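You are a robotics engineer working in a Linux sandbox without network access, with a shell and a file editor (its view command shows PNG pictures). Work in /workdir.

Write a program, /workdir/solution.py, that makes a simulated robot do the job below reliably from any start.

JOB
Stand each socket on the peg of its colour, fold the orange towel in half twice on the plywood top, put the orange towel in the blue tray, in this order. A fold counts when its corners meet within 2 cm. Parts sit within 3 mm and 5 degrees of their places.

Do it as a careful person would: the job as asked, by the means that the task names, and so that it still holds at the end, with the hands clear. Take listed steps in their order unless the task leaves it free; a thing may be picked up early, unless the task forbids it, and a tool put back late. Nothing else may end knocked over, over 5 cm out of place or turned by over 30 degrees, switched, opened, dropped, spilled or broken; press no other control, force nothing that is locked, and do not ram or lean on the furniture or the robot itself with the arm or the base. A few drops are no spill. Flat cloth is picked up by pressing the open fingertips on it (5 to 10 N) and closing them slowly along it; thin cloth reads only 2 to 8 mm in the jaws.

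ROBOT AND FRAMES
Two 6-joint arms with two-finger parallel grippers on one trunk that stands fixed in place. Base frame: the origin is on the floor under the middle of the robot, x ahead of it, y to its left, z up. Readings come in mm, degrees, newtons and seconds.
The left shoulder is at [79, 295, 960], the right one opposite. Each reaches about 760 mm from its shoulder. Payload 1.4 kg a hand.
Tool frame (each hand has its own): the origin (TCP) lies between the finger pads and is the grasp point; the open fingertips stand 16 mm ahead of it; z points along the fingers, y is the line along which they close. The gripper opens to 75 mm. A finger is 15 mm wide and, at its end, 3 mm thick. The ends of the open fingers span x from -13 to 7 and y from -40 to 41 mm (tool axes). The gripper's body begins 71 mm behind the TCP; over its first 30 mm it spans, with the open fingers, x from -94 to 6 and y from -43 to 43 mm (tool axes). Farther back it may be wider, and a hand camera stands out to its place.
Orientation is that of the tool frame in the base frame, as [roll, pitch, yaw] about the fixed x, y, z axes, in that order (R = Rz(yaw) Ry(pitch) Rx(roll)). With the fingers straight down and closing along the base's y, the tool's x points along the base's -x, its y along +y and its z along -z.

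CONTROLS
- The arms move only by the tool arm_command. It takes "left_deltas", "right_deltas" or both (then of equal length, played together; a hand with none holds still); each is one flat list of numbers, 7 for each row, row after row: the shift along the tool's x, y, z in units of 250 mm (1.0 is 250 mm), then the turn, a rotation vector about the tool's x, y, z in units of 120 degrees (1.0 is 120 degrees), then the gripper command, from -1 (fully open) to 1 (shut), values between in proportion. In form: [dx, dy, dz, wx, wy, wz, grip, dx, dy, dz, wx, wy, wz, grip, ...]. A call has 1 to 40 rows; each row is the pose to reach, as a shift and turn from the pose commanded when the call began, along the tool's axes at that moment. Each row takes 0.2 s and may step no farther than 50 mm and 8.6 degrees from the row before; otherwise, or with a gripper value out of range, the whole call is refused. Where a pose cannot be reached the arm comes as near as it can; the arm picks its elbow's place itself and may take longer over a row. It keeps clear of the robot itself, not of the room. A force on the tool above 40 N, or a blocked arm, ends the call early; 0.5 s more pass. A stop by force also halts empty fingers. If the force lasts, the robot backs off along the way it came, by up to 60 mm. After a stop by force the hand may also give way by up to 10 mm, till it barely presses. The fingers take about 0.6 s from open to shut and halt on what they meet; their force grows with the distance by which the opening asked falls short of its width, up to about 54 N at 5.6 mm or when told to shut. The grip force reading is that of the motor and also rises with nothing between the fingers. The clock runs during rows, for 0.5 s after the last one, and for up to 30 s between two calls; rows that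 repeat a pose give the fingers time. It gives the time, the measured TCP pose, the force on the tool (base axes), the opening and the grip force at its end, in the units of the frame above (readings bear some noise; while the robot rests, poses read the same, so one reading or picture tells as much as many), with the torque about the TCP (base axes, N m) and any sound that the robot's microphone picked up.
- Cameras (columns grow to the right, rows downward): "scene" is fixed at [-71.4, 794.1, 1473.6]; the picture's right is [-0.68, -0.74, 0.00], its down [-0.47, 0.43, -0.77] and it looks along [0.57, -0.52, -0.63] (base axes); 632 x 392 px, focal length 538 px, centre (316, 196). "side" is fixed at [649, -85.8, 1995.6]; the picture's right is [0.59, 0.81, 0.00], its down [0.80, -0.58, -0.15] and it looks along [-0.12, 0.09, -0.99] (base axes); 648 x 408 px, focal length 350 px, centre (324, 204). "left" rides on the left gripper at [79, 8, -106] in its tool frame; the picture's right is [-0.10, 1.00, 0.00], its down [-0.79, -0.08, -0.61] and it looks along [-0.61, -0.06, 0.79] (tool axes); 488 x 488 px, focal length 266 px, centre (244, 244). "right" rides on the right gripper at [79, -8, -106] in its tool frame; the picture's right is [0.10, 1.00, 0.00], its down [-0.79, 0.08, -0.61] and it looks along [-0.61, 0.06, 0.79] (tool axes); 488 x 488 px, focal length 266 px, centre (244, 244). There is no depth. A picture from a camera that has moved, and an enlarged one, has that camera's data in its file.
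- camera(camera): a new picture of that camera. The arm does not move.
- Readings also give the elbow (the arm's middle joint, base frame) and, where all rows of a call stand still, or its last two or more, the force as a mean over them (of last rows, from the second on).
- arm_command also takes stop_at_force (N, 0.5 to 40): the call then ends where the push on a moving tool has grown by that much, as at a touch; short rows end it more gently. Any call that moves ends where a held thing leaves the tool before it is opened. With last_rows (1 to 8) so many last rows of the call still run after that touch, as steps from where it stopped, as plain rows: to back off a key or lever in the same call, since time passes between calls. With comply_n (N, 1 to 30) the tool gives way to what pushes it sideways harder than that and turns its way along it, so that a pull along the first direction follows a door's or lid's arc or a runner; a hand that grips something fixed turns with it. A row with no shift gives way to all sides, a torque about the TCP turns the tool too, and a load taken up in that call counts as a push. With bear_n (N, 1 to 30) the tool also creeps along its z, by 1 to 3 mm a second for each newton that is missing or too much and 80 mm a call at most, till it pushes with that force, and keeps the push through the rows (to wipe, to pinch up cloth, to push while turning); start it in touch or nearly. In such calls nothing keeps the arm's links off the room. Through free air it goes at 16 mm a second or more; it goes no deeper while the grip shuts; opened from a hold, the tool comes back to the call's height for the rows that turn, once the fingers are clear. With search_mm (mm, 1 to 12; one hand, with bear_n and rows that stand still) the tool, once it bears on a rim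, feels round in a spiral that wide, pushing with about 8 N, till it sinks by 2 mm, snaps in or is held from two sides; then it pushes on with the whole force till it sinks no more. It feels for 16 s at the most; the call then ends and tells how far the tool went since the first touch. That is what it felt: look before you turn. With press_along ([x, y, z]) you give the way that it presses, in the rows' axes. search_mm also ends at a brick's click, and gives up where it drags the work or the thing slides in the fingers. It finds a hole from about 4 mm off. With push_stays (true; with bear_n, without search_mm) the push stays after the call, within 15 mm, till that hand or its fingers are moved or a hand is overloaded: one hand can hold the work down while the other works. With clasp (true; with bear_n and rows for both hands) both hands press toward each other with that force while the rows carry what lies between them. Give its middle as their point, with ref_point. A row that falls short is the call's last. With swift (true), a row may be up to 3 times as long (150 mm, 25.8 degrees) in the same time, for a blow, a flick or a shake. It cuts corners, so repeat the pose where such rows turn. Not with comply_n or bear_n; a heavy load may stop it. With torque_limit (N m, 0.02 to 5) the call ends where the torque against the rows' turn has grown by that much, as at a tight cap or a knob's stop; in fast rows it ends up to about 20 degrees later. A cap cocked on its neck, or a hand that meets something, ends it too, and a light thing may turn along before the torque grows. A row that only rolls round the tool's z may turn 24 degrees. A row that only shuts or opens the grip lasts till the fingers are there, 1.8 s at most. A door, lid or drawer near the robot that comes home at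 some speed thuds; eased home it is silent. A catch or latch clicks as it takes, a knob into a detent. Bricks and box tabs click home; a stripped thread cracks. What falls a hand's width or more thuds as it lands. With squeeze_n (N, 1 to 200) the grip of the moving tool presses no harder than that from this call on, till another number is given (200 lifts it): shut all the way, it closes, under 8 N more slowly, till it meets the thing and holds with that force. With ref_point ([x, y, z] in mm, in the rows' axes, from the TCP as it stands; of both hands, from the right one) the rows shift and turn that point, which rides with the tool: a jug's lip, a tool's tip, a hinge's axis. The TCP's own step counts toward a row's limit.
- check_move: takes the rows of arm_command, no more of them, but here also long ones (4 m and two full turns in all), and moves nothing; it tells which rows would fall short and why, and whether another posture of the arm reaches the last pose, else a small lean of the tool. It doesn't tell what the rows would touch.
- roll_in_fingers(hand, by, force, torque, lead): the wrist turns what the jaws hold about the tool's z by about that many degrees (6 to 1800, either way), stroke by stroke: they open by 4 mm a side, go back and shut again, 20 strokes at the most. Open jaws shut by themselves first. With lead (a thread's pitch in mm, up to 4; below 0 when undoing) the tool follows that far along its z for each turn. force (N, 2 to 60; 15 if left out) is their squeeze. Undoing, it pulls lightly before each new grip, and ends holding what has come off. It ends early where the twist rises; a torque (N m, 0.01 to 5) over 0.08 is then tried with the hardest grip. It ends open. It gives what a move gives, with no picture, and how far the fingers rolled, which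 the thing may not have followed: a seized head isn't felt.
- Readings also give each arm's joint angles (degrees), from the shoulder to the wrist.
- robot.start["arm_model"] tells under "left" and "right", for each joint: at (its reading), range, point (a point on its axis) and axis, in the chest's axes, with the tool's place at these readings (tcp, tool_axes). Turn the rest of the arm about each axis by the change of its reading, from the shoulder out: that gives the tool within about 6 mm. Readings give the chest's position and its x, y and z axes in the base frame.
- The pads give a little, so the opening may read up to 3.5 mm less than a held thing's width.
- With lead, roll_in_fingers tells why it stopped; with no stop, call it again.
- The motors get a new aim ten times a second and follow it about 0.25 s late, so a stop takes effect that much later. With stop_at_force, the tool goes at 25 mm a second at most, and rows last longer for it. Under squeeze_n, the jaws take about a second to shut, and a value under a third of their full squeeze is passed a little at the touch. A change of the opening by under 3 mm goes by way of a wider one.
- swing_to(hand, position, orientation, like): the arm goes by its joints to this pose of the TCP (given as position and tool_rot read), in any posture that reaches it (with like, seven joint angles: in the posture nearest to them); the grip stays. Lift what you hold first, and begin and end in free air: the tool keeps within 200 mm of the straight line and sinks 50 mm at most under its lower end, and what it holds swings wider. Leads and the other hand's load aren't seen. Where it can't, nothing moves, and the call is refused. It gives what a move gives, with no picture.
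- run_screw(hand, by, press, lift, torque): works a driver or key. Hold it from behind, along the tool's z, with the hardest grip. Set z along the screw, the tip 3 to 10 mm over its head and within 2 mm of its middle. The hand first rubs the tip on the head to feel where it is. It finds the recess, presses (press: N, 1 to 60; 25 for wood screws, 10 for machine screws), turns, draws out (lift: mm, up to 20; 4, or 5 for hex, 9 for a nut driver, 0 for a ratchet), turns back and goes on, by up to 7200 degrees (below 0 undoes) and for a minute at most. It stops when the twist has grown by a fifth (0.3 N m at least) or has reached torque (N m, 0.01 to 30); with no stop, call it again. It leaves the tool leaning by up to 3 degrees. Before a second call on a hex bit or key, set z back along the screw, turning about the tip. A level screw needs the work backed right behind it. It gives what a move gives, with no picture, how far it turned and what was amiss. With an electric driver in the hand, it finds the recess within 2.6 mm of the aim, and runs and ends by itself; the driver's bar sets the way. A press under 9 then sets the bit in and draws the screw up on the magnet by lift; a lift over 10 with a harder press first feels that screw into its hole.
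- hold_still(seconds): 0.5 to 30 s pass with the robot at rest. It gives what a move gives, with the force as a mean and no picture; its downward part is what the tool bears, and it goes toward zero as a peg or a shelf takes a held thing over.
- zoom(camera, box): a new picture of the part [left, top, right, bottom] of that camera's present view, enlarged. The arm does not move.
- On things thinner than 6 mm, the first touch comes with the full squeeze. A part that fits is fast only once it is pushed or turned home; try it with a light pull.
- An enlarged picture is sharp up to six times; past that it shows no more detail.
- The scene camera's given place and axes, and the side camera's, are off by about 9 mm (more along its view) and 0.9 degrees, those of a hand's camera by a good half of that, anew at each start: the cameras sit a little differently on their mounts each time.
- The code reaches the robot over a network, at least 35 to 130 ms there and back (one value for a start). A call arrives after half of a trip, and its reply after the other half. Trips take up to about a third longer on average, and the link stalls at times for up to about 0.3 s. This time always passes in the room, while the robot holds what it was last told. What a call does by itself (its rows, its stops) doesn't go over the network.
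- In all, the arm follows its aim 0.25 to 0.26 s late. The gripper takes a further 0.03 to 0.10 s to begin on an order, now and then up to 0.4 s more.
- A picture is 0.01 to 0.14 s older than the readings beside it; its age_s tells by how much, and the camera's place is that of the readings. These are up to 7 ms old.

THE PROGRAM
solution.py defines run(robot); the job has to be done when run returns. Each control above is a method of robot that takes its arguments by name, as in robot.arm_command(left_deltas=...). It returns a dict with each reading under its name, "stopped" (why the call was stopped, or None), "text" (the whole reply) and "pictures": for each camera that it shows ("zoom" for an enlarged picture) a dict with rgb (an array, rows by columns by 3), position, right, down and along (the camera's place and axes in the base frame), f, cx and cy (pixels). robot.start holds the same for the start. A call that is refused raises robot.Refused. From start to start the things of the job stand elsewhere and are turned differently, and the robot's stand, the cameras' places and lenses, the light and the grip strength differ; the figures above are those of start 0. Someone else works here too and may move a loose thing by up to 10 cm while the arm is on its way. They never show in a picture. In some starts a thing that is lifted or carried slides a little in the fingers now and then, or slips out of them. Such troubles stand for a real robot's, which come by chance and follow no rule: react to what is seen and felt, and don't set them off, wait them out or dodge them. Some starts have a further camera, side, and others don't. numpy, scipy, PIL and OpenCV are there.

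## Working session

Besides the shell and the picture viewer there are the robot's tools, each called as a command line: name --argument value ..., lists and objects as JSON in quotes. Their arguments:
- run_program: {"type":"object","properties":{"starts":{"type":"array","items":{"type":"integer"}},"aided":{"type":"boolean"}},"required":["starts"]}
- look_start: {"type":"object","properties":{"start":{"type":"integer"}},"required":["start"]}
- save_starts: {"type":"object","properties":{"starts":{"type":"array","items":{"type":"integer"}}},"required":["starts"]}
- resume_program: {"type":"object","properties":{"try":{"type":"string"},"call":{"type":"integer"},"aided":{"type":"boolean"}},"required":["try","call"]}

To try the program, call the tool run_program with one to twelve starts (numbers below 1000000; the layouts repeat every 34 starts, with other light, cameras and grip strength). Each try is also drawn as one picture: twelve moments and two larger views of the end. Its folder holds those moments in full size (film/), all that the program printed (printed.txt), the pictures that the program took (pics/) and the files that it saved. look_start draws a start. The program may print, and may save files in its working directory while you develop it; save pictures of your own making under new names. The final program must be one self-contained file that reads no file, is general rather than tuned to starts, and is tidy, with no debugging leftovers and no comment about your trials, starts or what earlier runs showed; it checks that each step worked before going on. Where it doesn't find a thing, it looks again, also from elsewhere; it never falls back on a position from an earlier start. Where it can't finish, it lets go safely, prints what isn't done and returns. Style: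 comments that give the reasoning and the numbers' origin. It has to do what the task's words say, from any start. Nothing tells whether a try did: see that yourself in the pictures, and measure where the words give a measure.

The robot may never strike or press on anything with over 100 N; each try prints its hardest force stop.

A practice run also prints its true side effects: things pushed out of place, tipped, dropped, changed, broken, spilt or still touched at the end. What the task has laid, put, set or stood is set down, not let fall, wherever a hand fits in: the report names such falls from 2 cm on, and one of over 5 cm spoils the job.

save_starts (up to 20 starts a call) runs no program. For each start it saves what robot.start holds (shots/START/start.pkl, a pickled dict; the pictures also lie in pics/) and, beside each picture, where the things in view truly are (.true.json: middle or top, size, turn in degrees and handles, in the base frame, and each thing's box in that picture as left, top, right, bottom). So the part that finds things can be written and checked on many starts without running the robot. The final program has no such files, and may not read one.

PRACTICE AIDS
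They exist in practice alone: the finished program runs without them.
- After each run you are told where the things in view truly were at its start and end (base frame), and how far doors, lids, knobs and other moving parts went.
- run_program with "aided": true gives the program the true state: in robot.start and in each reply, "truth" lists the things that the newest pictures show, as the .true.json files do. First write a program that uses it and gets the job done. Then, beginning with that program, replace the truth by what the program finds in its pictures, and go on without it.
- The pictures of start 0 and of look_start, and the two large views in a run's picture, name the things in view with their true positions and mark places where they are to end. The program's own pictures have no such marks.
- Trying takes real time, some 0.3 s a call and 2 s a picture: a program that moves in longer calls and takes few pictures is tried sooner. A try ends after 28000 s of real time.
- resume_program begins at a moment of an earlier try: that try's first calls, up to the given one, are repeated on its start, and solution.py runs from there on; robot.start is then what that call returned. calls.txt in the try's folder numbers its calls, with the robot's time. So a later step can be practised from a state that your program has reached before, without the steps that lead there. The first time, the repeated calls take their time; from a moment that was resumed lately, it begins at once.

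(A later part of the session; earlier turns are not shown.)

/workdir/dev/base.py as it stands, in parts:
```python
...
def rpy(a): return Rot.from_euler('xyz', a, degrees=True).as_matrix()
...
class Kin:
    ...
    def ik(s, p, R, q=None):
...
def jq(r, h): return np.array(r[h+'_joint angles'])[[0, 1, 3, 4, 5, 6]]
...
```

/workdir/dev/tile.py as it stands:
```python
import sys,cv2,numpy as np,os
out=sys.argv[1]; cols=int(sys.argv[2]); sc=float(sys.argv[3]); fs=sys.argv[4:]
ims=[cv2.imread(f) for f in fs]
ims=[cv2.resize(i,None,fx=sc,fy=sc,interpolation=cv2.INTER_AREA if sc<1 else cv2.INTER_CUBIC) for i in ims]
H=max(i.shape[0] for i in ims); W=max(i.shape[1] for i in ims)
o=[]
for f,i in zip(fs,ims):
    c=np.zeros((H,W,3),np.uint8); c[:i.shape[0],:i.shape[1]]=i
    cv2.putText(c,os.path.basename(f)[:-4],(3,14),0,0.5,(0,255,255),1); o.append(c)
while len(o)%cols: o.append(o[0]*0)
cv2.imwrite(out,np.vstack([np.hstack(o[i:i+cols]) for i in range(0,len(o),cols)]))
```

run_program --starts '[0]'

```text
start 0: the program ran to its end; ended at 96 s after 153 calls; force stops 0; side effects: none; picture: runs/004_start0/film.png
truly, at the start (base frame, mm): orange banded socket middle [354.0, 391.0, 754.0], turned 40.0 degrees; purple banded socket middle [463.0, 305.0, 754.0], turned -70.0 degrees; yellow banded socket middle [406.0, 165.0, 754.0], turned 175.0 degrees; green banded socket middle [435.0, 350.0, 754.0], turned -17.0 degrees; blue banded socket middle [372.0, 215.0, 754.0], turned 150.0 degrees; red banded socket middle [399.0, 481.0, 754.0], turned -172.0 degrees; white banded socket middle [436.0, 412.0, 754.0], turned -25.0 degrees; orange towel middle [530.0, -35.0, 736.0], its own corners [[350.0, 129.0, 736.0], [395.0, -238.0, 736.0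], [710.0, -200.0, 736.0], [664.0, 167.0, 736.0]], 99% lying open; plywood top top [580.0, -20.0, 735.0], turned -90.0 degrees; blue tray top [621.0, -439.0, 739.0], turned -87.0 degrees; socket set leaflet middle [705.0, 391.0, 868.0], turned -89.0 degrees
truly, at the end (base frame, mm): orange banded socket middle [354.0, 391.0, 754.0], turned 40.0 degrees; purple banded socket middle [463.0, 305.0, 754.0], turned -70.0 degrees; yellow banded socket middle [406.0, 165.0, 754.0], turned 175.0 degrees; green banded socket middle [435.0, 350.0, 754.0], turned -17.0 degrees; blue banded socket middle [372.0, 215.0, 754.0], turned 150.0 degrees; red banded socket middle [399.0, 481.0, 754.0], turned -172.0 degrees; white banded socket middle [436.0, 412.0, 754.0], turned -25.0 degrees; orange towel middle [530.0, -35.0, 736.0], its own corners [[350.0, 129.0, 736.0], [395.0, -238.0, 736.0], [710.0, -200.0, 736.0], [664.0, 167.0, 736.0]], 99% lying open; plywood top top [580.0, -20.0, 735.0], turned -90.0 degrees; blue tray top [621.0, -439.0, 739.0], turned -87.0 degrees; socket set leaflet middle [705.0, 391.0, 868.0], turned -89.0 degrees
F [-1.0, -0.2, 0.2] w 74.9 st None t 79.7 []
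move step2 left [530. 330. 836.] err [-2.2 -2.1 -1.8] [-0.3  0.3  0.2] F [1.1, 0.0, -0.1] w 74.9 st None t 80.5 []
move step2 left [530.  330.  834.5] err [-2.3 -2.1 -0.7] [-0.4  0.3  0.1] F [-3.5, -0.8, 0.9] w 74.9 st None t 81.3 []
move step2 left [530. 330. 833.] err [-1.8 -2.2  1.1] [-0.3  0.2  0.2] F [0.6, 0.3, 1.0] w 74.9 st None t 82.0 []
move step2 left [530.  330.  831.5] err [-1.7 -2.1  2.5] [-0.3  0.2  0.2] F [0.2, -0.3, 0.2] w 74.9 st None t 82.8 []
move step2 left [530. 330. 830.] err [-0.2 -2.   4.3] [-0.3 -0.2  0.2] F [-0.2, -0.4, 1.1] w 74.9 st None t 83.6 []
move step2 left [530.  330.  828.5] err [ 0.3 -1.9  5.9] [-0.3 -0.3  0.2] F [-0.2, -1.1, 0.5] w 74.9 st None t 84.4 []
move step2 left [530. 330. 827.] err [ 1.  -1.8  7.3] [-0.3 -0.5  0.2] F [0.5, -0.3, 0.1] w 74.9 st None t 85.1 []
move step2 left [530.  330.  825.5] err [ 1.5 -1.9  7.7] [-0.3 -0.6  0.2] F [-1.3, -0.1, 1.1] w 74.9 st None t 85.9 []
move step2 left [530. 330. 824.] err [ 1.6 -1.7  7.7] [-0.3 -0.6  0.2] F [-0.7, -0.8, 1.5] w 74.9 st None t 86.7 []
move step2 left [530.  330.  822.5] err [ 1.8 -1.4  8.1] [-0.3 -0.7  0.2] F [0.0, -0.8, 0.5] w 74.9 st None t 87.5 []
move step2 left [530. 330. 821.] err [ 2.2 -1.5  8.4] [-0.3 -0.7  0.2] F [-0.5, -1.1, 2.0] w 74.9 st None t 88.2 []
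move step2 left [530.  330.  819.5] err [ 2.4 -1.5  8.1] [-0.3 -0.7  0.2] F [0.0, 0.5, 0.7] w 74.9 st None t 89.0 []
move step2 left [530. 330. 818.] err [ 1.8 -1.5  7.8] [-0.3 -0.7  0.2] F [-0.1, -0.5, 1.2] w 74.9 st None t 89.7 []
move step2 left [530.  330.  819.5] err [ 1.7 -1.6  6.4] [-0.2 -0.7  0.2] F [-0.9, 0.5, 0.6] w 74.9 st None t 90.5 []
move step2 left [530. 330. 821.] err [ 1.7 -1.4  4.9] [-0.3 -0.7  0.2] F [0.0, 0.1, 0.9] w 74.9 st None t 91.3 []
move step2 left [530.  330.  822.5] err [ 1.7 -1.3  3.6] [-0.3 -0.7  0.2] F [-0.5, -0.1, -0.5] w 74.9 st None t 92.0 []
move step2 left [530. 330. 824.] err [ 1.7 -1.5  2. ] [-0.2 -0.7  0.2] F [-0.7, -0.8, 0.2] w 74.9 st None t 92.8 []
move step2 left [530.  330.  825.5] err [ 1.7 -1.3  0.6] [-0.3 -0.7  0.2] F [0.0, 0.6, 0.3] w 74.9 st None t 93.6 []
move step2 left [530. 330. 827.] err [ 1.3 -1.3 -0.9] [-0.3 -0.6  0.2] F [-0.3, -1.0, 0.1] w 74.9 st None t 94.4 []
move step2 left [530.  330.  828.5] err [ 1.  -1.7 -2.4] [-0.3 -0.5  0.2] F [-0.4, 0.2, -0.5] w 74.9 st None t 95.1 []
move step2 left [530. 330. 830.] err [-0.1 -1.6 -4.1] [-0.3 -0.2  0.2] F [-0.8, -0.2, -1.8] w 74.9 st None t 95.9 []
```

```bash
cd /workdir; ls runs; cut -c1-110 runs/*4_start0/printed.txt
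```

```text
003_start0
004_start0
move  left [470 330 900] err [-4.4 -0.5  3.4] [0.3 0.5 0.1] F [-1.1, -1.0, 0.1] w 74.9 st None t 1.8 []
move  left [500 330 860] err [-2.4 -0.2 -4.7] [0.5 1.4 0. ] F [2.1, -1.1, -0.2] w 74.9 st None t 3.2 []
move  left [530 260 850] err [0.1 0.7 3.7] [-0.5 -1.  -0.4] F [-3.2, 1.3, -0.4] w 74.9 st None t 4.7 []
move  left [530 420 850] err [1.2 0.7 5.1] [ 0.6 -0.8  0.3] F [-4.8, -1.5, -0.3] w 74.9 st None t 7.0 []
move  left [520 340 880] err [ 1.7 -0.9  4.6] [-0.5 -1.2  0.5] F [0.6, 1.1, 0.2] w 74.9 st None t 8.7 []
move  left [520 340 880] err [-3.6 -0.6 -8.5] [-0.1  1.7 -0.7] F [3.5, 0.2, -0.3] w 74.9 st None t 11.9 []
move  left [440 340 960] err [ 0.4  2.8 -3.5] [0.5 0.9 0.7] F [3.2, 0.4, 0.7] w 74.9 st None t 14.0 []
move  left [420 200 900] err [ 0.5 -0.7  6.4] [-0.5 -0.4 -0.3] F [0.7, -0.3, 1.9] w 74.9 st None t 15.9 []
move  left [420 480 900] err [0.1 0.7 1.5] [ 0.7 -0.5  0.3] F [-2.6, -2.0, -1.3] w 74.9 st None t 18.5 []
move  left [420 330 870] err [-1.9 -0.4 -1.9] [-0.2  0.7 -0.7] F [4.3, 0.4, -0.6] w 74.9 st None t 20.4 []
move  left [530 330 830] err [1.1 1.8 4.8] [-0.4 -1.2 -0.4] F [-5.7, -1.0, 0.0] w 74.9 st None t 21.9 []
move step0 left [531.5 330.  830. ] err [1.3 1.3 5. ] [-0.4 -1.2 -0.4] F [-2.8, 0.0, -0.1] w 74.9 st None t 22
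move step0 left [533. 330. 830.] err [1.1 0.9 4.5] [-0.4 -1.1 -0.4] F [-4.1, -0.2, -0.7] w 74.9 st None t 23.5
move step0 left [534.5 330.  830. ] err [1.5 0.8 4.7] [-0.4 -1.2 -0.4] F [-5.7, -0.5, -0.4] w 74.9 st None t 2
move step0 left [536. 330. 830.] err [1.1 0.9 4.6] [-0.4 -1.1 -0.4] F [-4.0, 0.4, -0.7] w 74.9 st None t 25.0 
move step0 left [537.5 330.  830. ] err [1.4 1.1 4.1] [-0.4 -1.1 -0.4] F [-6.1, 0.3, 0.0] w 74.9 st None t 25.
move step0 left [539. 330. 830.] err [1.2 0.9 4.6] [-0.5 -1.2 -0.4] F [-3.7, 0.6, -0.2] w 74.9 st None t 26.6 
move step0 left [540.5 330.  830. ] err [1.3 1.2 5.1] [-0.5 -1.2 -0.4] F [-2.9, -0.7, 0.0] w 74.9 st None t 27
move step0 left [542. 330. 830.] err [1.4 0.8 5.4] [-0.5 -1.2 -0.4] F [-3.2, -0.1, 0.7] w 74.9 st None t 28.1 
move step0 left [540.5 330.  830. ] err [3.  0.9 5.5] [-0.5 -1.3 -0.4] F [-1.7, 0.1, 1.2] w 74.9 st None t 28.
move step0 left [539. 330. 830.] err [4.4 0.8 5.6] [-0.5 -1.3 -0.4] F [-0.3, 0.3, 0.3] w 74.9 st None t 29.7 [
move step0 left [537.5 330.  830. ] err [3.8 0.6 3.3] [-0.5 -0.9 -0.4] F [1.4, 0.7, -0.3] w 74.9 st None t 30.
move step0 left [536. 330. 830.] err [2.5 0.3 1.7] [-0.5 -0.5 -0.4] F [2.4, 0.3, 0.7] w 74.9 st None t 31.2 []
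move step0 left [534.5 330.  830. ] err [-0.3 -0.1 -2.1] [-0.5  0.2 -0.4] F [1.6, 0.2, 0.1] w 74.9 st None t 3
move step0 left [533. 330. 830.] err [-0.8  0.  -4. ] [-0.5  0.6 -0.4] F [1.5, -0.3, -1.0] w 74.9 st None t 32
move step0 left [531.5 330.  830. ] err [-1.8  0.2 -6.2] [-0.6  0.9 -0.4] F [3.3, 0.2, -1.0] w 74.9 st None t 
move step0 left [530. 330. 830.] err [-2.5 -0.3 -7.2] [-0.6  1.1 -0.4] F [2.7, 0.4, -0.8] w 74.9 st None t 34.
move step0 left [528.5 330.  830. ] err [-2.2 -0.5 -6.8] [-0.6  1.2 -0.4] F [3.2, 0.5, -1.4] w 74.9 st None t 
move step0 left [527. 330. 830.] err [-3.1 -0.8 -6.8] [-0.6  1.2 -0.4] F [5.3, 1.1, -1.2] w 74.9 st None t 35.
move step0 left [525.5 330.  830. ] err [-3.1 -0.8 -7.5] [-0.6  1.2 -0.4] F [3.8, 0.2, -0.3] w 74.9 st None t 
move step0 left [524. 330. 830.] err [-3.2 -0.8 -6.8] [-0.6  1.2 -0.4] F [3.4, 0.5, -0.4] w 74.9 st None t 37.
move step0 left [522.5 330.  830. ] err [-3.2 -1.1 -7.3] [-0.6  1.2 -0.4] F [2.2, 0.3, -0.9] w 74.9 st None t 
move step0 left [521. 330. 830.] err [-2.3 -1.  -7. ] [-0.5  1.2 -0.3] F [3.6, -0.2, -0.4] w 74.9 st None t 38
move step0 left [519.5 330.  830. ] err [-3.5 -0.9 -7.7] [-0.6  1.3 -0.4] F [3.4, 0.2, -0.9] w 74.9 st None t 
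move step0 left [518. 330. 830.] err [-2.9 -1.  -7.1] [-0.6  1.3 -0.4] F [3.9, 0.4, -0.2] w 74.9 st None t 40.
move step0 left [519.5 330.  830. ] err [-4.5 -0.9 -7.2] [-0.6  1.3 -0.3] F [3.6, -0.3, -0.2] w 74.9 st None t
move step0 left [521. 330. 830.] err [-5.9 -0.9 -7.2] [-0.6  1.3 -0.3] F [0.9, -0.4, -0.1] w 74.9 st None t 42
move step0 left [522.5 330.  830. ] err [-7.3 -0.9 -7.1] [-0.6  1.3 -0.4] F [-0.2, -0.7, -1.3] w 74.9 st None 
move step0 left [524. 330. 830.] err [-4.9 -0.7 -4.2] [-0.5  0.7 -0.4] F [-3.2, 0.3, -1.1] w 74.9 st None t 43
move step0 left [525.5 330.  830. ] err [-2.5 -0.8 -1.2] [-0.5  0.  -0.3] F [-2.1, -0.4, -0.7] w 74.9 st None 
move step0 left [527. 330. 830.] err [-1.5  0.   1.2] [-0.5 -0.4 -0.3] F [-1.8, -0.2, -0.2] w 74.9 st None t 4
move step0 left [528.5 330.  830. ] err [ 0.1 -0.8  3.3] [-0.5 -0.9 -0.4] F [-4.6, 0.1, 0.4] w 74.9 st None t 
move step0 left [530. 330. 830.] err [0.3 0.  3.5] [-0.5 -1.  -0.4] F [-4.2, -0.7, 0.1] w 74.9 st None t 46.6 
move step1 left [530.  331.5 830. ] err [ 0.8 -0.7  3.6] [-0.5 -1.  -0.3] F [-4.9, -0.4, 0.6] w 74.9 st None t
move step1 left [530. 333. 830.] err [ 1.8 -1.4  3.9] [-0.5 -1.1 -0.2] F [-2.5, -0.1, 0.3] w 74.9 st None t 48
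move step1 left [530.  334.5 830. ] err [ 1.8 -2.4  4. ] [-0.5 -1.1 -0.2] F [-2.0, -0.9, 0.6] w 74.9 st None t
move step1 left [530. 336. 830.] err [ 1.8 -3.   3.9] [-0.5 -1.1 -0.1] F [-2.4, -1.3, 0.1] w 74.9 st None t 49
move step1 left [530.  337.5 830. ] err [ 1.8 -3.3  3.8] [-0.4 -1.1  0. ] F [-3.1, -0.6, -0.4] w 74.9 st None 
move step1 left [530. 339. 830.] err [ 1.7 -3.   3.8] [-0.4 -1.1  0. ] F [-4.5, -0.4, 0.0] w 74.9 st None t 51
move step1 left [530.  340.5 830. ] err [ 1.7 -2.4  3.6] [-0.3 -1.1  0.1] F [-3.0, -1.4, -0.2] w 74.9 st None 
move step1 left [530. 342. 830.] err [ 1.7 -2.5  3.6] [-0.2 -1.1  0.1] F [-2.9, -0.9, 0.3] w 74.9 st None t 52
move step1 left [530.  340.5 830. ] err [ 1.8 -1.2  3.6] [-0.2 -1.1  0.1] F [-2.4, 0.1, 0.5] w 74.9 st None t 
move step1 left [530. 339. 830.] err [ 1.9 -1.8  3.8] [-0.2 -1.1 -0.1] F [-3.3, -0.4, -1.1] w 74.9 st None t 5
move step1 left [530.  337.5 830. ] err [ 1.9 -0.2  3.7] [-0.2 -1.1 -0.1] F [-1.3, -0.3, 0.8] w 74.9 st None t
move step1 left [530. 336. 830.] err [2.  0.9 3.6] [-0.2 -1.1 -0.1] F [-3.1, 0.1, 0.4] w 74.9 st None t 55.8 [
move step1 left [530.  334.5 830. ] err [1.9 1.6 3.7] [-0.2 -1.1 -0.2] F [-2.6, 0.2, 0.4] w 74.9 st None t 56.
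move step1 left [530. 333. 830.] err [2.2 1.  3.9] [-0.2 -1.1 -0.3] F [-0.3, 0.1, 0.2] w 74.9 st None t 57.4 [
move step1 left [530.  331.5 830. ] err [2.4 1.3 3.6] [-0.3 -1.1 -0.3] F [-2.0, 0.4, 0.0] w 74.9 st None t 58.
move step1 left [530. 330. 830.] err [2.3 1.7 3.6] [-0.4 -1.1 -0.4] F [-0.5, 0.5, 0.0] w 74.9 st None t 58.9 [
move step1 left [530.  328.5 830. ] err [2.7 1.6 3.6] [-0.4 -1.1 -0.4] F [-0.1, -0.1, -0.6] w 74.9 st None t 5
move step1 left [530. 327. 830.] err [2.5 1.2 4. ] [-0.5 -1.1 -0.4] F [2.2, 0.7, 0.0] w 74.9 st None t 60.5 []
move step1 left [530.  325.5 830. ] err [2.6 0.8 3.5] [-0.5 -1.  -0.4] F [-2.5, 0.6, 0.6] w 74.9 st None t 61.
move step1 left [530. 324. 830.] err [2.7 1.2 3.7] [-0.5 -1.  -0.4] F [-0.5, 0.2, -0.8] w 74.9 st None t 62.0 
move step1 left [530.  322.5 830. ] err [2.6 0.9 3.6] [-0.5 -1.  -0.4] F [-0.5, 0.8, -0.1] w 74.9 st None t 62
move step1 left [530. 321. 830.] err [2.8 1.3 3.7] [-0.5 -1.  -0.4] F [-0.5, 0.6, 0.3] w 74.9 st None t 63.6 [
move step1 left [530.  319.5 830. ] err [2.6 1.  3.5] [-0.5 -1.  -0.4] F [-0.4, 0.4, -0.2] w 74.9 st None t 64
move step1 left [530. 318. 830.] err [3.  0.7 3.6] [-0.5 -1.  -0.4] F [0.2, 0.6, 0.5] w 74.9 st None t 65.1 []
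move step1 left [530.  319.5 830. ] err [ 2.9 -0.6  3.5] [-0.5 -1.  -0.4] F [0.8, 0.3, -0.1] w 74.9 st None t 
move step1 left [530. 321. 830.] err [ 2.8 -1.3  3.6] [-0.5 -1.  -0.3] F [0.5, 0.6, 0.5] w 74.9 st None t 66.6
move step1 left [530.  322.5 830. ] err [ 3.  -1.2  3.6] [-0.5 -1.  -0.2] F [1.9, -1.3, 0.4] w 74.9 st None t 
move step1 left [530. 324. 830.] err [ 2.9 -2.5  3.5] [-0.5 -1.  -0.1] F [0.4, -0.4, 0.7] w 74.9 st None t 68.
move step1 left [530.  325.5 830. ] err [ 2.6 -3.   3.2] [-0.5 -1.  -0.1] F [-0.8, -1.2, 0.3] w 74.9 st None t
move step1 left [530. 327. 830.] err [ 2.3 -2.1  3.4] [-0.4 -1.   0.1] F [-0.8, -1.2, 0.4] w 74.9 st None t 69
move step1 left [530.  328.5 830. ] err [ 2.3 -3.2  3.2] [-0.4 -1.   0.1] F [-0.4, -0.9, 0.1] w 74.9 st None t
move step1 left [530. 330. 830.] err [ 2.3 -2.4  3.2] [-0.3 -1.   0.2] F [-1.3, -0.6, -0.1] w 74.9 st None t 7
move step2 left [530.  330.  831.5] err [ 2.3 -2.3  1.8] [-0.3 -1.   0.2] F [-1.3, -0.9, -0.2] w 74.9 st None 
move step2 left [530. 330. 833.] err [ 1.1 -2.6  0.3] [-0.3 -0.7  0.2] F [-1.4, 0.0, -0.6] w 74.9 st None t 72
move step2 left [530.  330.  834.5] err [ 0.7 -2.5 -1.2] [-0.3 -0.6  0.2] F [-0.5, -0.5, -1.0] w 74.9 st None 
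move step2 left [530. 330. 836.] err [-0.5 -2.6 -3.3] [-0.3 -0.3  0.2] F [-0.4, -0.6, -1.4] w 74.9 st None t 7
move step2 left [530.  330.  837.5] err [-1.6 -2.3 -4.6] [-0.4 -0.   0.1] F [-1.7, 0.1, -1.4] w 74.9 st None t
move step2 left [530. 330. 839.] err [-1.9 -2.3 -5.6] [-0.4  0.2  0.1] F [-0.6, -1.2, -1.0] w 74.9 st None t 7
move step2 left [530.  330.  840.5] err [-2.2 -2.2 -6.9] [-0.4  0.2  0.1] F [-1.8, -1.6, -1.0] w 74.9 st None 
move step2 left [530. 330. 842.] err [-2.4 -2.3 -7.4] [-0.4  0.3  0.1] F [1.8, -0.3, -1.2] w 74.9 st None t 77
move step2 left [530.  330.  840.5] err [-2.3 -2.4 -6.3] [-0.4  0.3  0.1] F [0.3, -0.7, -1.6] w 74.9 st None t
move step2 left [530. 330. 839.] err [-2.3 -2.4 -4.7] [-0.4  0.3  0.1] F [-0.5, -0.1, -0.4] w 74.9 st None t 7
move step2 left [530.  330.  837.5] err [-2.2 -2.1 -3.2] [-0.4  0.3  0.1] F [-1.0, -0.2, 0.2] w 74.9 st None t
move step2 left [530. 330. 836.] err [-2.2 -2.1 -1.8] [-0.3  0.3  0.2] F [1.1, 0.0, -0.1] w 74.9 st None t 80.
move step2 left [530.  330.  834.5] err [-2.3 -2.1 -0.7] [-0.4  0.3  0.1] F [-3.5, -0.8, 0.9] w 74.9 st None t
move step2 left [530. 330. 833.] err [-1.8 -2.2  1.1] [-0.3  0.2  0.2] F [0.6, 0.3, 1.0] w 74.9 st None t 82.0
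move step2 left [530.  330.  831.5] err [-1.7 -2.1  2.5] [-0.3  0.2  0.2] F [0.2, -0.3, 0.2] w 74.9 st None t 
move step2 left [530. 330. 830.] err [-0.2 -2.   4.3] [-0.3 -0.2  0.2] F [-0.2, -0.4, 1.1] w 74.9 st None t 83
move step2 left [530.  330.  828.5] err [ 0.3 -1.9  5.9] [-0.3 -0.3  0.2] F [-0.2, -1.1, 0.5] w 74.9 st None t
move step2 left [530. 330. 827.] err [ 1.  -1.8  7.3] [-0.3 -0.5  0.2] F [0.5, -0.3, 0.1] w 74.9 st None t 85.
move step2 left [530.  330.  825.5] err [ 1.5 -1.9  7.7] [-0.3 -0.6  0.2] F [-1.3, -0.1, 1.1] w 74.9 st None t
move step2 left [530. 330. 824.] err [ 1.6 -1.7  7.7] [-0.3 -0.6  0.2] F [-0.7, -0.8, 1.5] w 74.9 st None t 86
move step2 left [530.  330.  822.5] err [ 1.8 -1.4  8.1] [-0.3 -0.7  0.2] F [0.0, -0.8, 0.5] w 74.9 st None t 
move step2 left [530. 330. 821.] err [ 2.2 -1.5  8.4] [-0.3 -0.7  0.2] F [-0.5, -1.1, 2.0] w 74.9 st None t 88
move step2 left [530.  330.  819.5] err [ 2.4 -1.5  8.1] [-0.3 -0.7  0.2] F [0.0, 0.5, 0.7] w 74.9 st None t 8
move step2 left [530. 330. 818.] err [ 1.8 -1.5  7.8] [-0.3 -0.7  0.2] F [-0.1, -0.5, 1.2] w 74.9 st None t 89
move step2 left [530.  330.  819.5] err [ 1.7 -1.6  6.4] [-0.2 -0.7  0.2] F [-0.9, 0.5, 0.6] w 74.9 st None t 
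move step2 left [530. 330. 821.] err [ 1.7 -1.4  4.9] [-0.3 -0.7  0.2] F [0.0, 0.1, 0.9] w 74.9 st None t 91.3
move step2 left [530.  330.  822.5] err [ 1.7 -1.3  3.6] [-0.3 -0.7  0.2] F [-0.5, -0.1, -0.5] w 74.9 st None 
move step2 left [530. 330. 824.] err [ 1.7 -1.5  2. ] [-0.2 -0.7  0.2] F [-0.7, -0.8, 0.2] w 74.9 st None t 92
move step2 left [530.  330.  825.5] err [ 1.7 -1.3  0.6] [-0.3 -0.7  0.2] F [0.0, 0.6, 0.3] w 74.9 st None t 9
move step2 left [530. 330. 827.] err [ 1.3 -1.3 -0.9] [-0.3 -0.6  0.2] F [-0.3, -1.0, 0.1] w 74.9 st None t 94
move step2 left [530.  330.  828.5] err [ 1.  -1.7 -2.4] [-0.3 -0.5  0.2] F [-0.4, 0.2, -0.5] w 74.9 st None t
move step2 left [530. 330. 830.] err [-0.1 -1.6 -4.1] [-0.3 -0.2  0.2] F [-0.8, -0.2, -1.8] w 74.9 st None t 9
```

```bash
cd /workdir/dev; python3 -c "import matplotlib; print(matplotlib.__version__)"; python3 -c "import mujoco" ; pip list 2>/dev/null | head -30; cat > k2.py <<'E'
from base import *
np.set_printoptions(precision=2,suppress=True,linewidth=200)
s=pickle.load(open('../shots/0/start.pkl','rb'))
K=Kin(s,'left')
qp=K.at
for i,(tag,r,c) in enumerate([x for x in pickle.load(open('../runs/004_start0/log.pkl','rb')) if 'left_position' in x[1]]):
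        q=K.ik(np.array(r['left_position']),rpy(r['left_tool_rot']),jq(r,'left')+.1)[0]; qc=K.ik(*c['left'],q)[0]
        if i<11 or i%4==2: print(tag[5:],np.sign(np.round(q-qp,1)).astype(int),qc-q)
        qp=q
E
python3 k2.py; cd ..; P=runs/004_start0/pics; python3 dev/tile.py view/a.png 6 0.6 $(ls $P/*.png | grep -v 000_ | head -22)
```

```text
 [-1  1 -1 -1  1 -1] [-0.16  0.68 -0.29 -0.87 -0.36 -0.15]
 [-1 -1  1 -1 -1  0] [-0.23 -0.93  0.63 -1.06 -0.61  0.01]
 [ 1  1 -1  1  1  1] [ 0.26  1.26 -1.44  1.34  0.61  0.51]
 [-1  1 -1  1 -1 -1] [-0.08  0.93 -0.56  0.63 -0.41 -0.3 ]
 [ 1  1 -1  1  1 -1] [ 0.1   1.06 -0.74  0.89  0.51 -0.49]
 [-1  1 -1  1  0  1] [-0.09 -1.44  0.56 -0.88 -0.08  0.57]
 [ 1 -1  1 -1 -1 -1] [ 0.16 -1.    0.63 -0.46 -0.69 -0.41]
 [ 1 -1  1 -1  1  1] [ 0.1   0.73  0.48 -0.57  0.47  0.35]
 [-1  1 -1  1 -1 -1] [-0.08  0.72 -0.76  0.91 -0.43 -0.33]
 [ 1 -1  1 -1  1  1] [ 0.18 -0.28  0.15 -0.63  0.62  0.61]
 [ 1  1 -1  1  1  1] [ 0.42  1.04 -0.88  0.99  0.75  0.53]
step0 [ 0  1 -1  1  0  0] [ 0.3   0.96 -0.8   0.89  0.68  0.42]
step0 [ 1  1 -1  1  0  1] [ 0.32  1.04 -0.79  0.89  0.8   0.43]
step0 [ 0 -1  1  0  0  0] [ 0.23 -0.03  0.33  0.14  0.71  0.37]
step0 [ 0 -1  1 -1  0  0] [ 0.22 -1.02  0.22 -0.36  0.76  0.33]
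step0 [ 0 -1  1 -1  0  0] [ 0.16 -0.91  0.14 -0.48  0.73  0.28]
step0 [ 0 -1  1  0  0  0] [ 0.13 -1.07  0.34 -0.62  0.71  0.25]
step0 [ 0  1 -1  0  1  0] [ 0.17  0.04 -0.94  0.15  0.66  0.27]
step0 [-1  1 -1  1  0 -1] [ 0.23  0.96 -1.01  1.01  0.75  0.36]
step1 [-1  0  0  0  0  0] [-0.19  0.82 -0.71  0.96  0.45 -0.3 ]
step1 [-1  0  0  0  0 -1] [-0.25  0.83 -0.8   1.07  0.1  -0.44]
step1 [1 0 0 0 0 0] [ 0.21  0.7  -0.58  0.96  0.37  0.15]
step1 [ 1  0  1  0 -1  1] [ 0.39  0.61 -0.44  0.88  0.73  0.5 ]
step1 [1 0 0 0 1 1] [ 0.36  0.48 -0.17  0.64  0.79  0.48]
step1 [ 1  1 -1  1  1  1] [ 0.29  0.43 -0.1   0.64  0.75  0.43]
step1 [0 0 0 0 0 1] [-0.14  0.47 -0.2   0.71  0.44 -0.24]
step1 [-1  0  0  0  0 -1] [-0.22  0.58 -0.46  0.87  0.13 -0.49]
step2 [0 0 0 1 0 0] [-0.23  0.05 -0.99  1.23  0.09 -0.49]
step2 [ 0 -1 -1  1  0  0] [-0.16 -0.36 -1.14  1.19  0.19 -0.4 ]
step2 [0 0 0 0 1 0] [-0.17  0.08 -0.51  0.12  0.08 -0.42]
step2 [ 0  0  1 -1  0  0] [-0.16  0.6   0.01 -0.41  0.12 -0.42]
step2 [ 0  1  1 -1  0  0] [-0.13  0.85  0.33 -0.58  0.15 -0.4 ]
step2 [ 0  1  1 -1  0  0] [-0.1   0.91  0.22 -0.44  0.17 -0.38]
step2 [1 0 0 0 1 1] [-0.14  0.37 -0.32  0.65  0.05 -0.42]
step2 [ 0  0 -1  1  0  0] [-0.11 -0.2  -0.73  1.13  0.14 -0.38]Traceback (most recent call last):
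  File "<string>", line 1, in <module>
    import matplotlib; print(matplotlib.__version__)
    ^^^^^^^^^^^^^^^^^
ModuleNotFoundError: No module named 'matplotlib'
```

View /workdir/view/a.png

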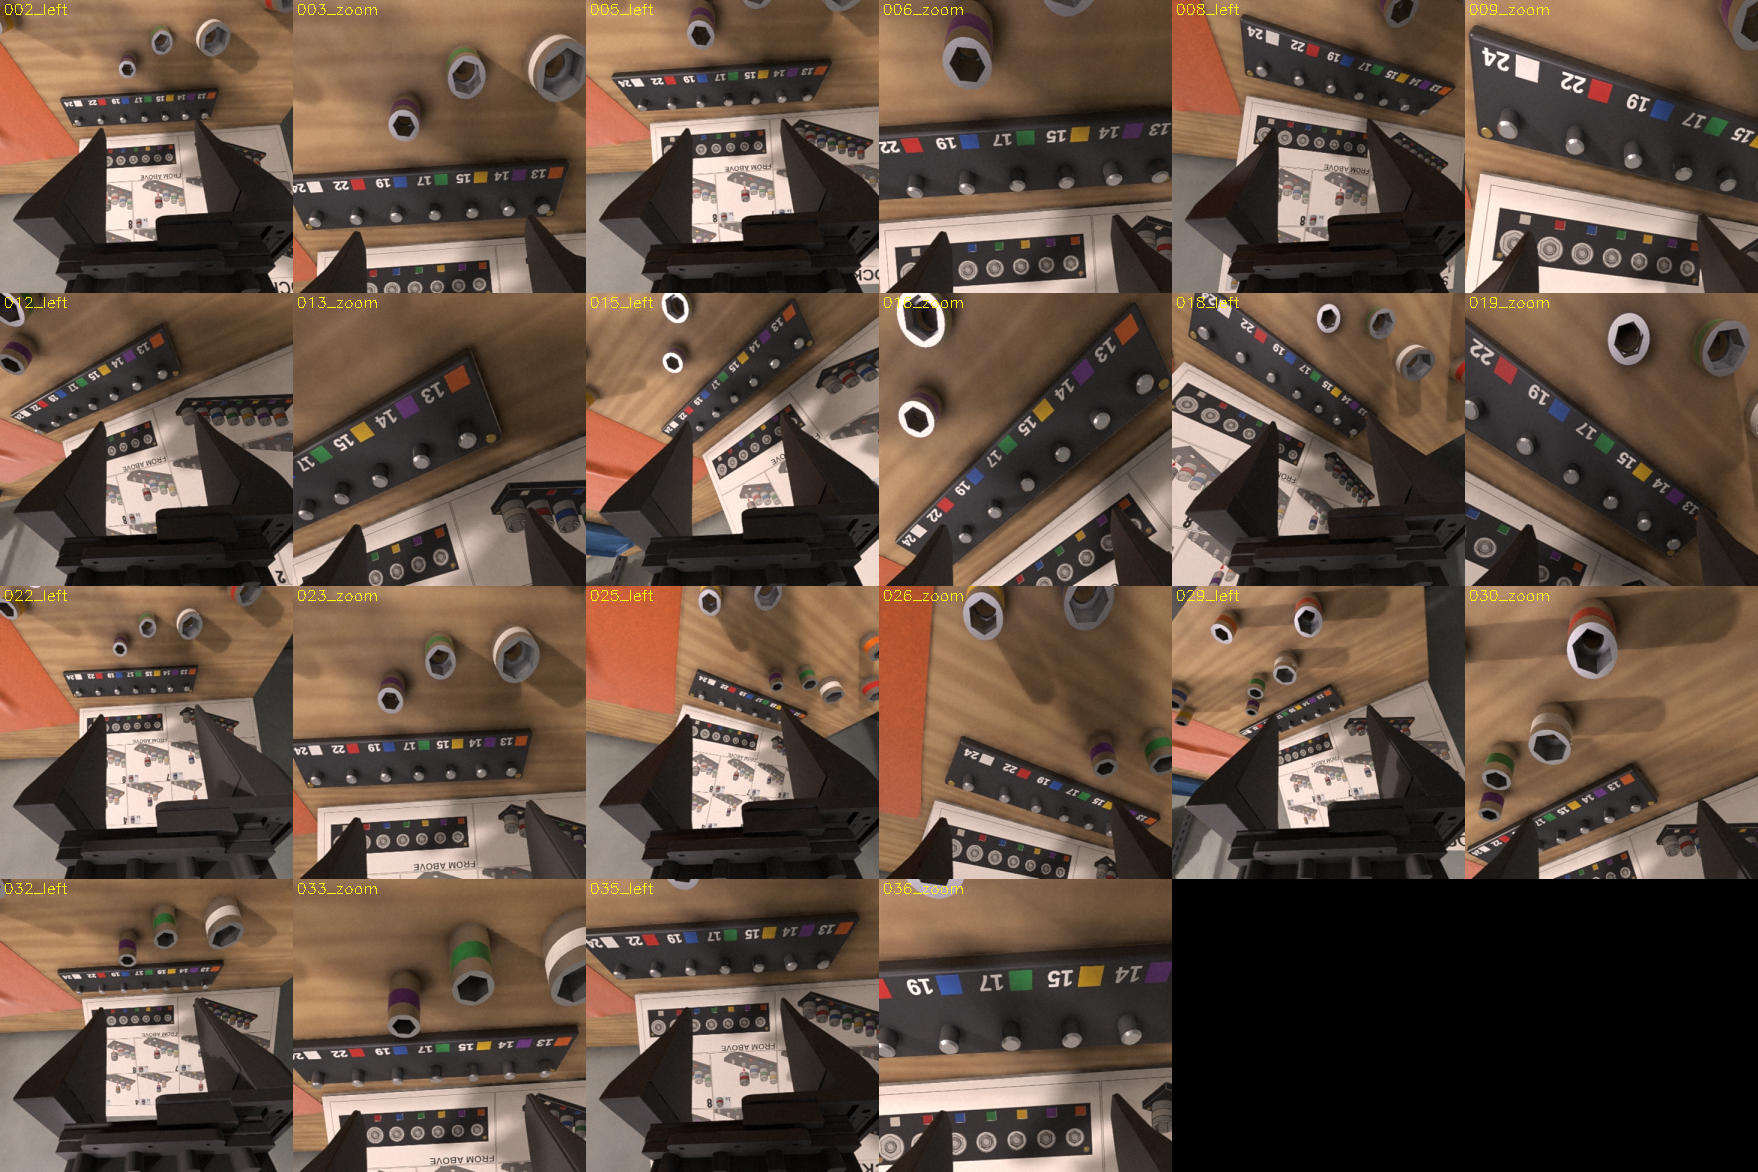

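```bash
cd /workdir/dev; cat > v1.py <<'E'
from base import *
np.set_printoptions(precision=1,suppress=True,linewidth=200)
L=pickle.load(open('../runs/003_start0/log.pkl','rb'))
c=L[0][1]['pictures']['zoom']
def hit(c,uv,z):
    d=c['along']+c['right']*(uv[0]-c['cx'])/c['f']+c['down']*(uv[1]-c['cy'])/c['f']
    return c['position']+d*(z-c['position'][2])/d[2]
for n,uv in dict(sq0=(149,346),sq1=(215,304),sq6=(539,100),scr0=(75,292),scr1=(507,31),c0=(59,292),c1=(143,375),c2=(594,84),c3=(507,24),pegbase0=(119,296),pegbase3=(313,178)).items(): print(n,hit(c,uv,743))
for z in (753,755,757,759): print(hit(c,(118,274),z))
print(hit(c,(480,222),773),hit(c,(446,308),773))
im=L[0][1]['pictures']['zoom']['rgb'][:,:,::-1]
a=cv2.resize(im[215:392,40:260],None,fx=4,fy=4,interpolation=cv2.INTER_CUBIC)
L=pickle.load(open('../runs/004_start0/log.pkl','rb'))
Z=[r['pictures']['zoom']['rgb'][:,:,::-1] for t,r,c in L if t=='zoom']
b=cv2.resize(Z[-1][30:384,130:488],None,fx=2,fy=2,interpolation=cv2.INTER_CUBIC)
cv2.imwrite('../view/a.png',np.hstack([a,b]))
E
python3 v1.py
```

```text
sq0 [525.4 419.9 743. ]
sq1 [526.1 383.8 743. ]
sq6 [528.4 185.3 743. ]
scr0 [573.2 424.3 743. ]
scr1 [576.9 160.2 743. ]
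c0 [577.9 429.4 743. ]
c1 [513.8 431.9 743. ]
c2 [518.9 157.4 743. ]
c3 [580.9 156.4 743. ]
pegbase0 [558.2 411.6 743. ]
pegbase3 [559.3 300.5 743. ]
[560.7 409.2 753. ]
[558.9 410.3 755. ]
[557.2 411.3 757. ]
[555.4 412.4 759. ]
[462.9 285.7 773. ] [434.8 331.5 773. ]
```

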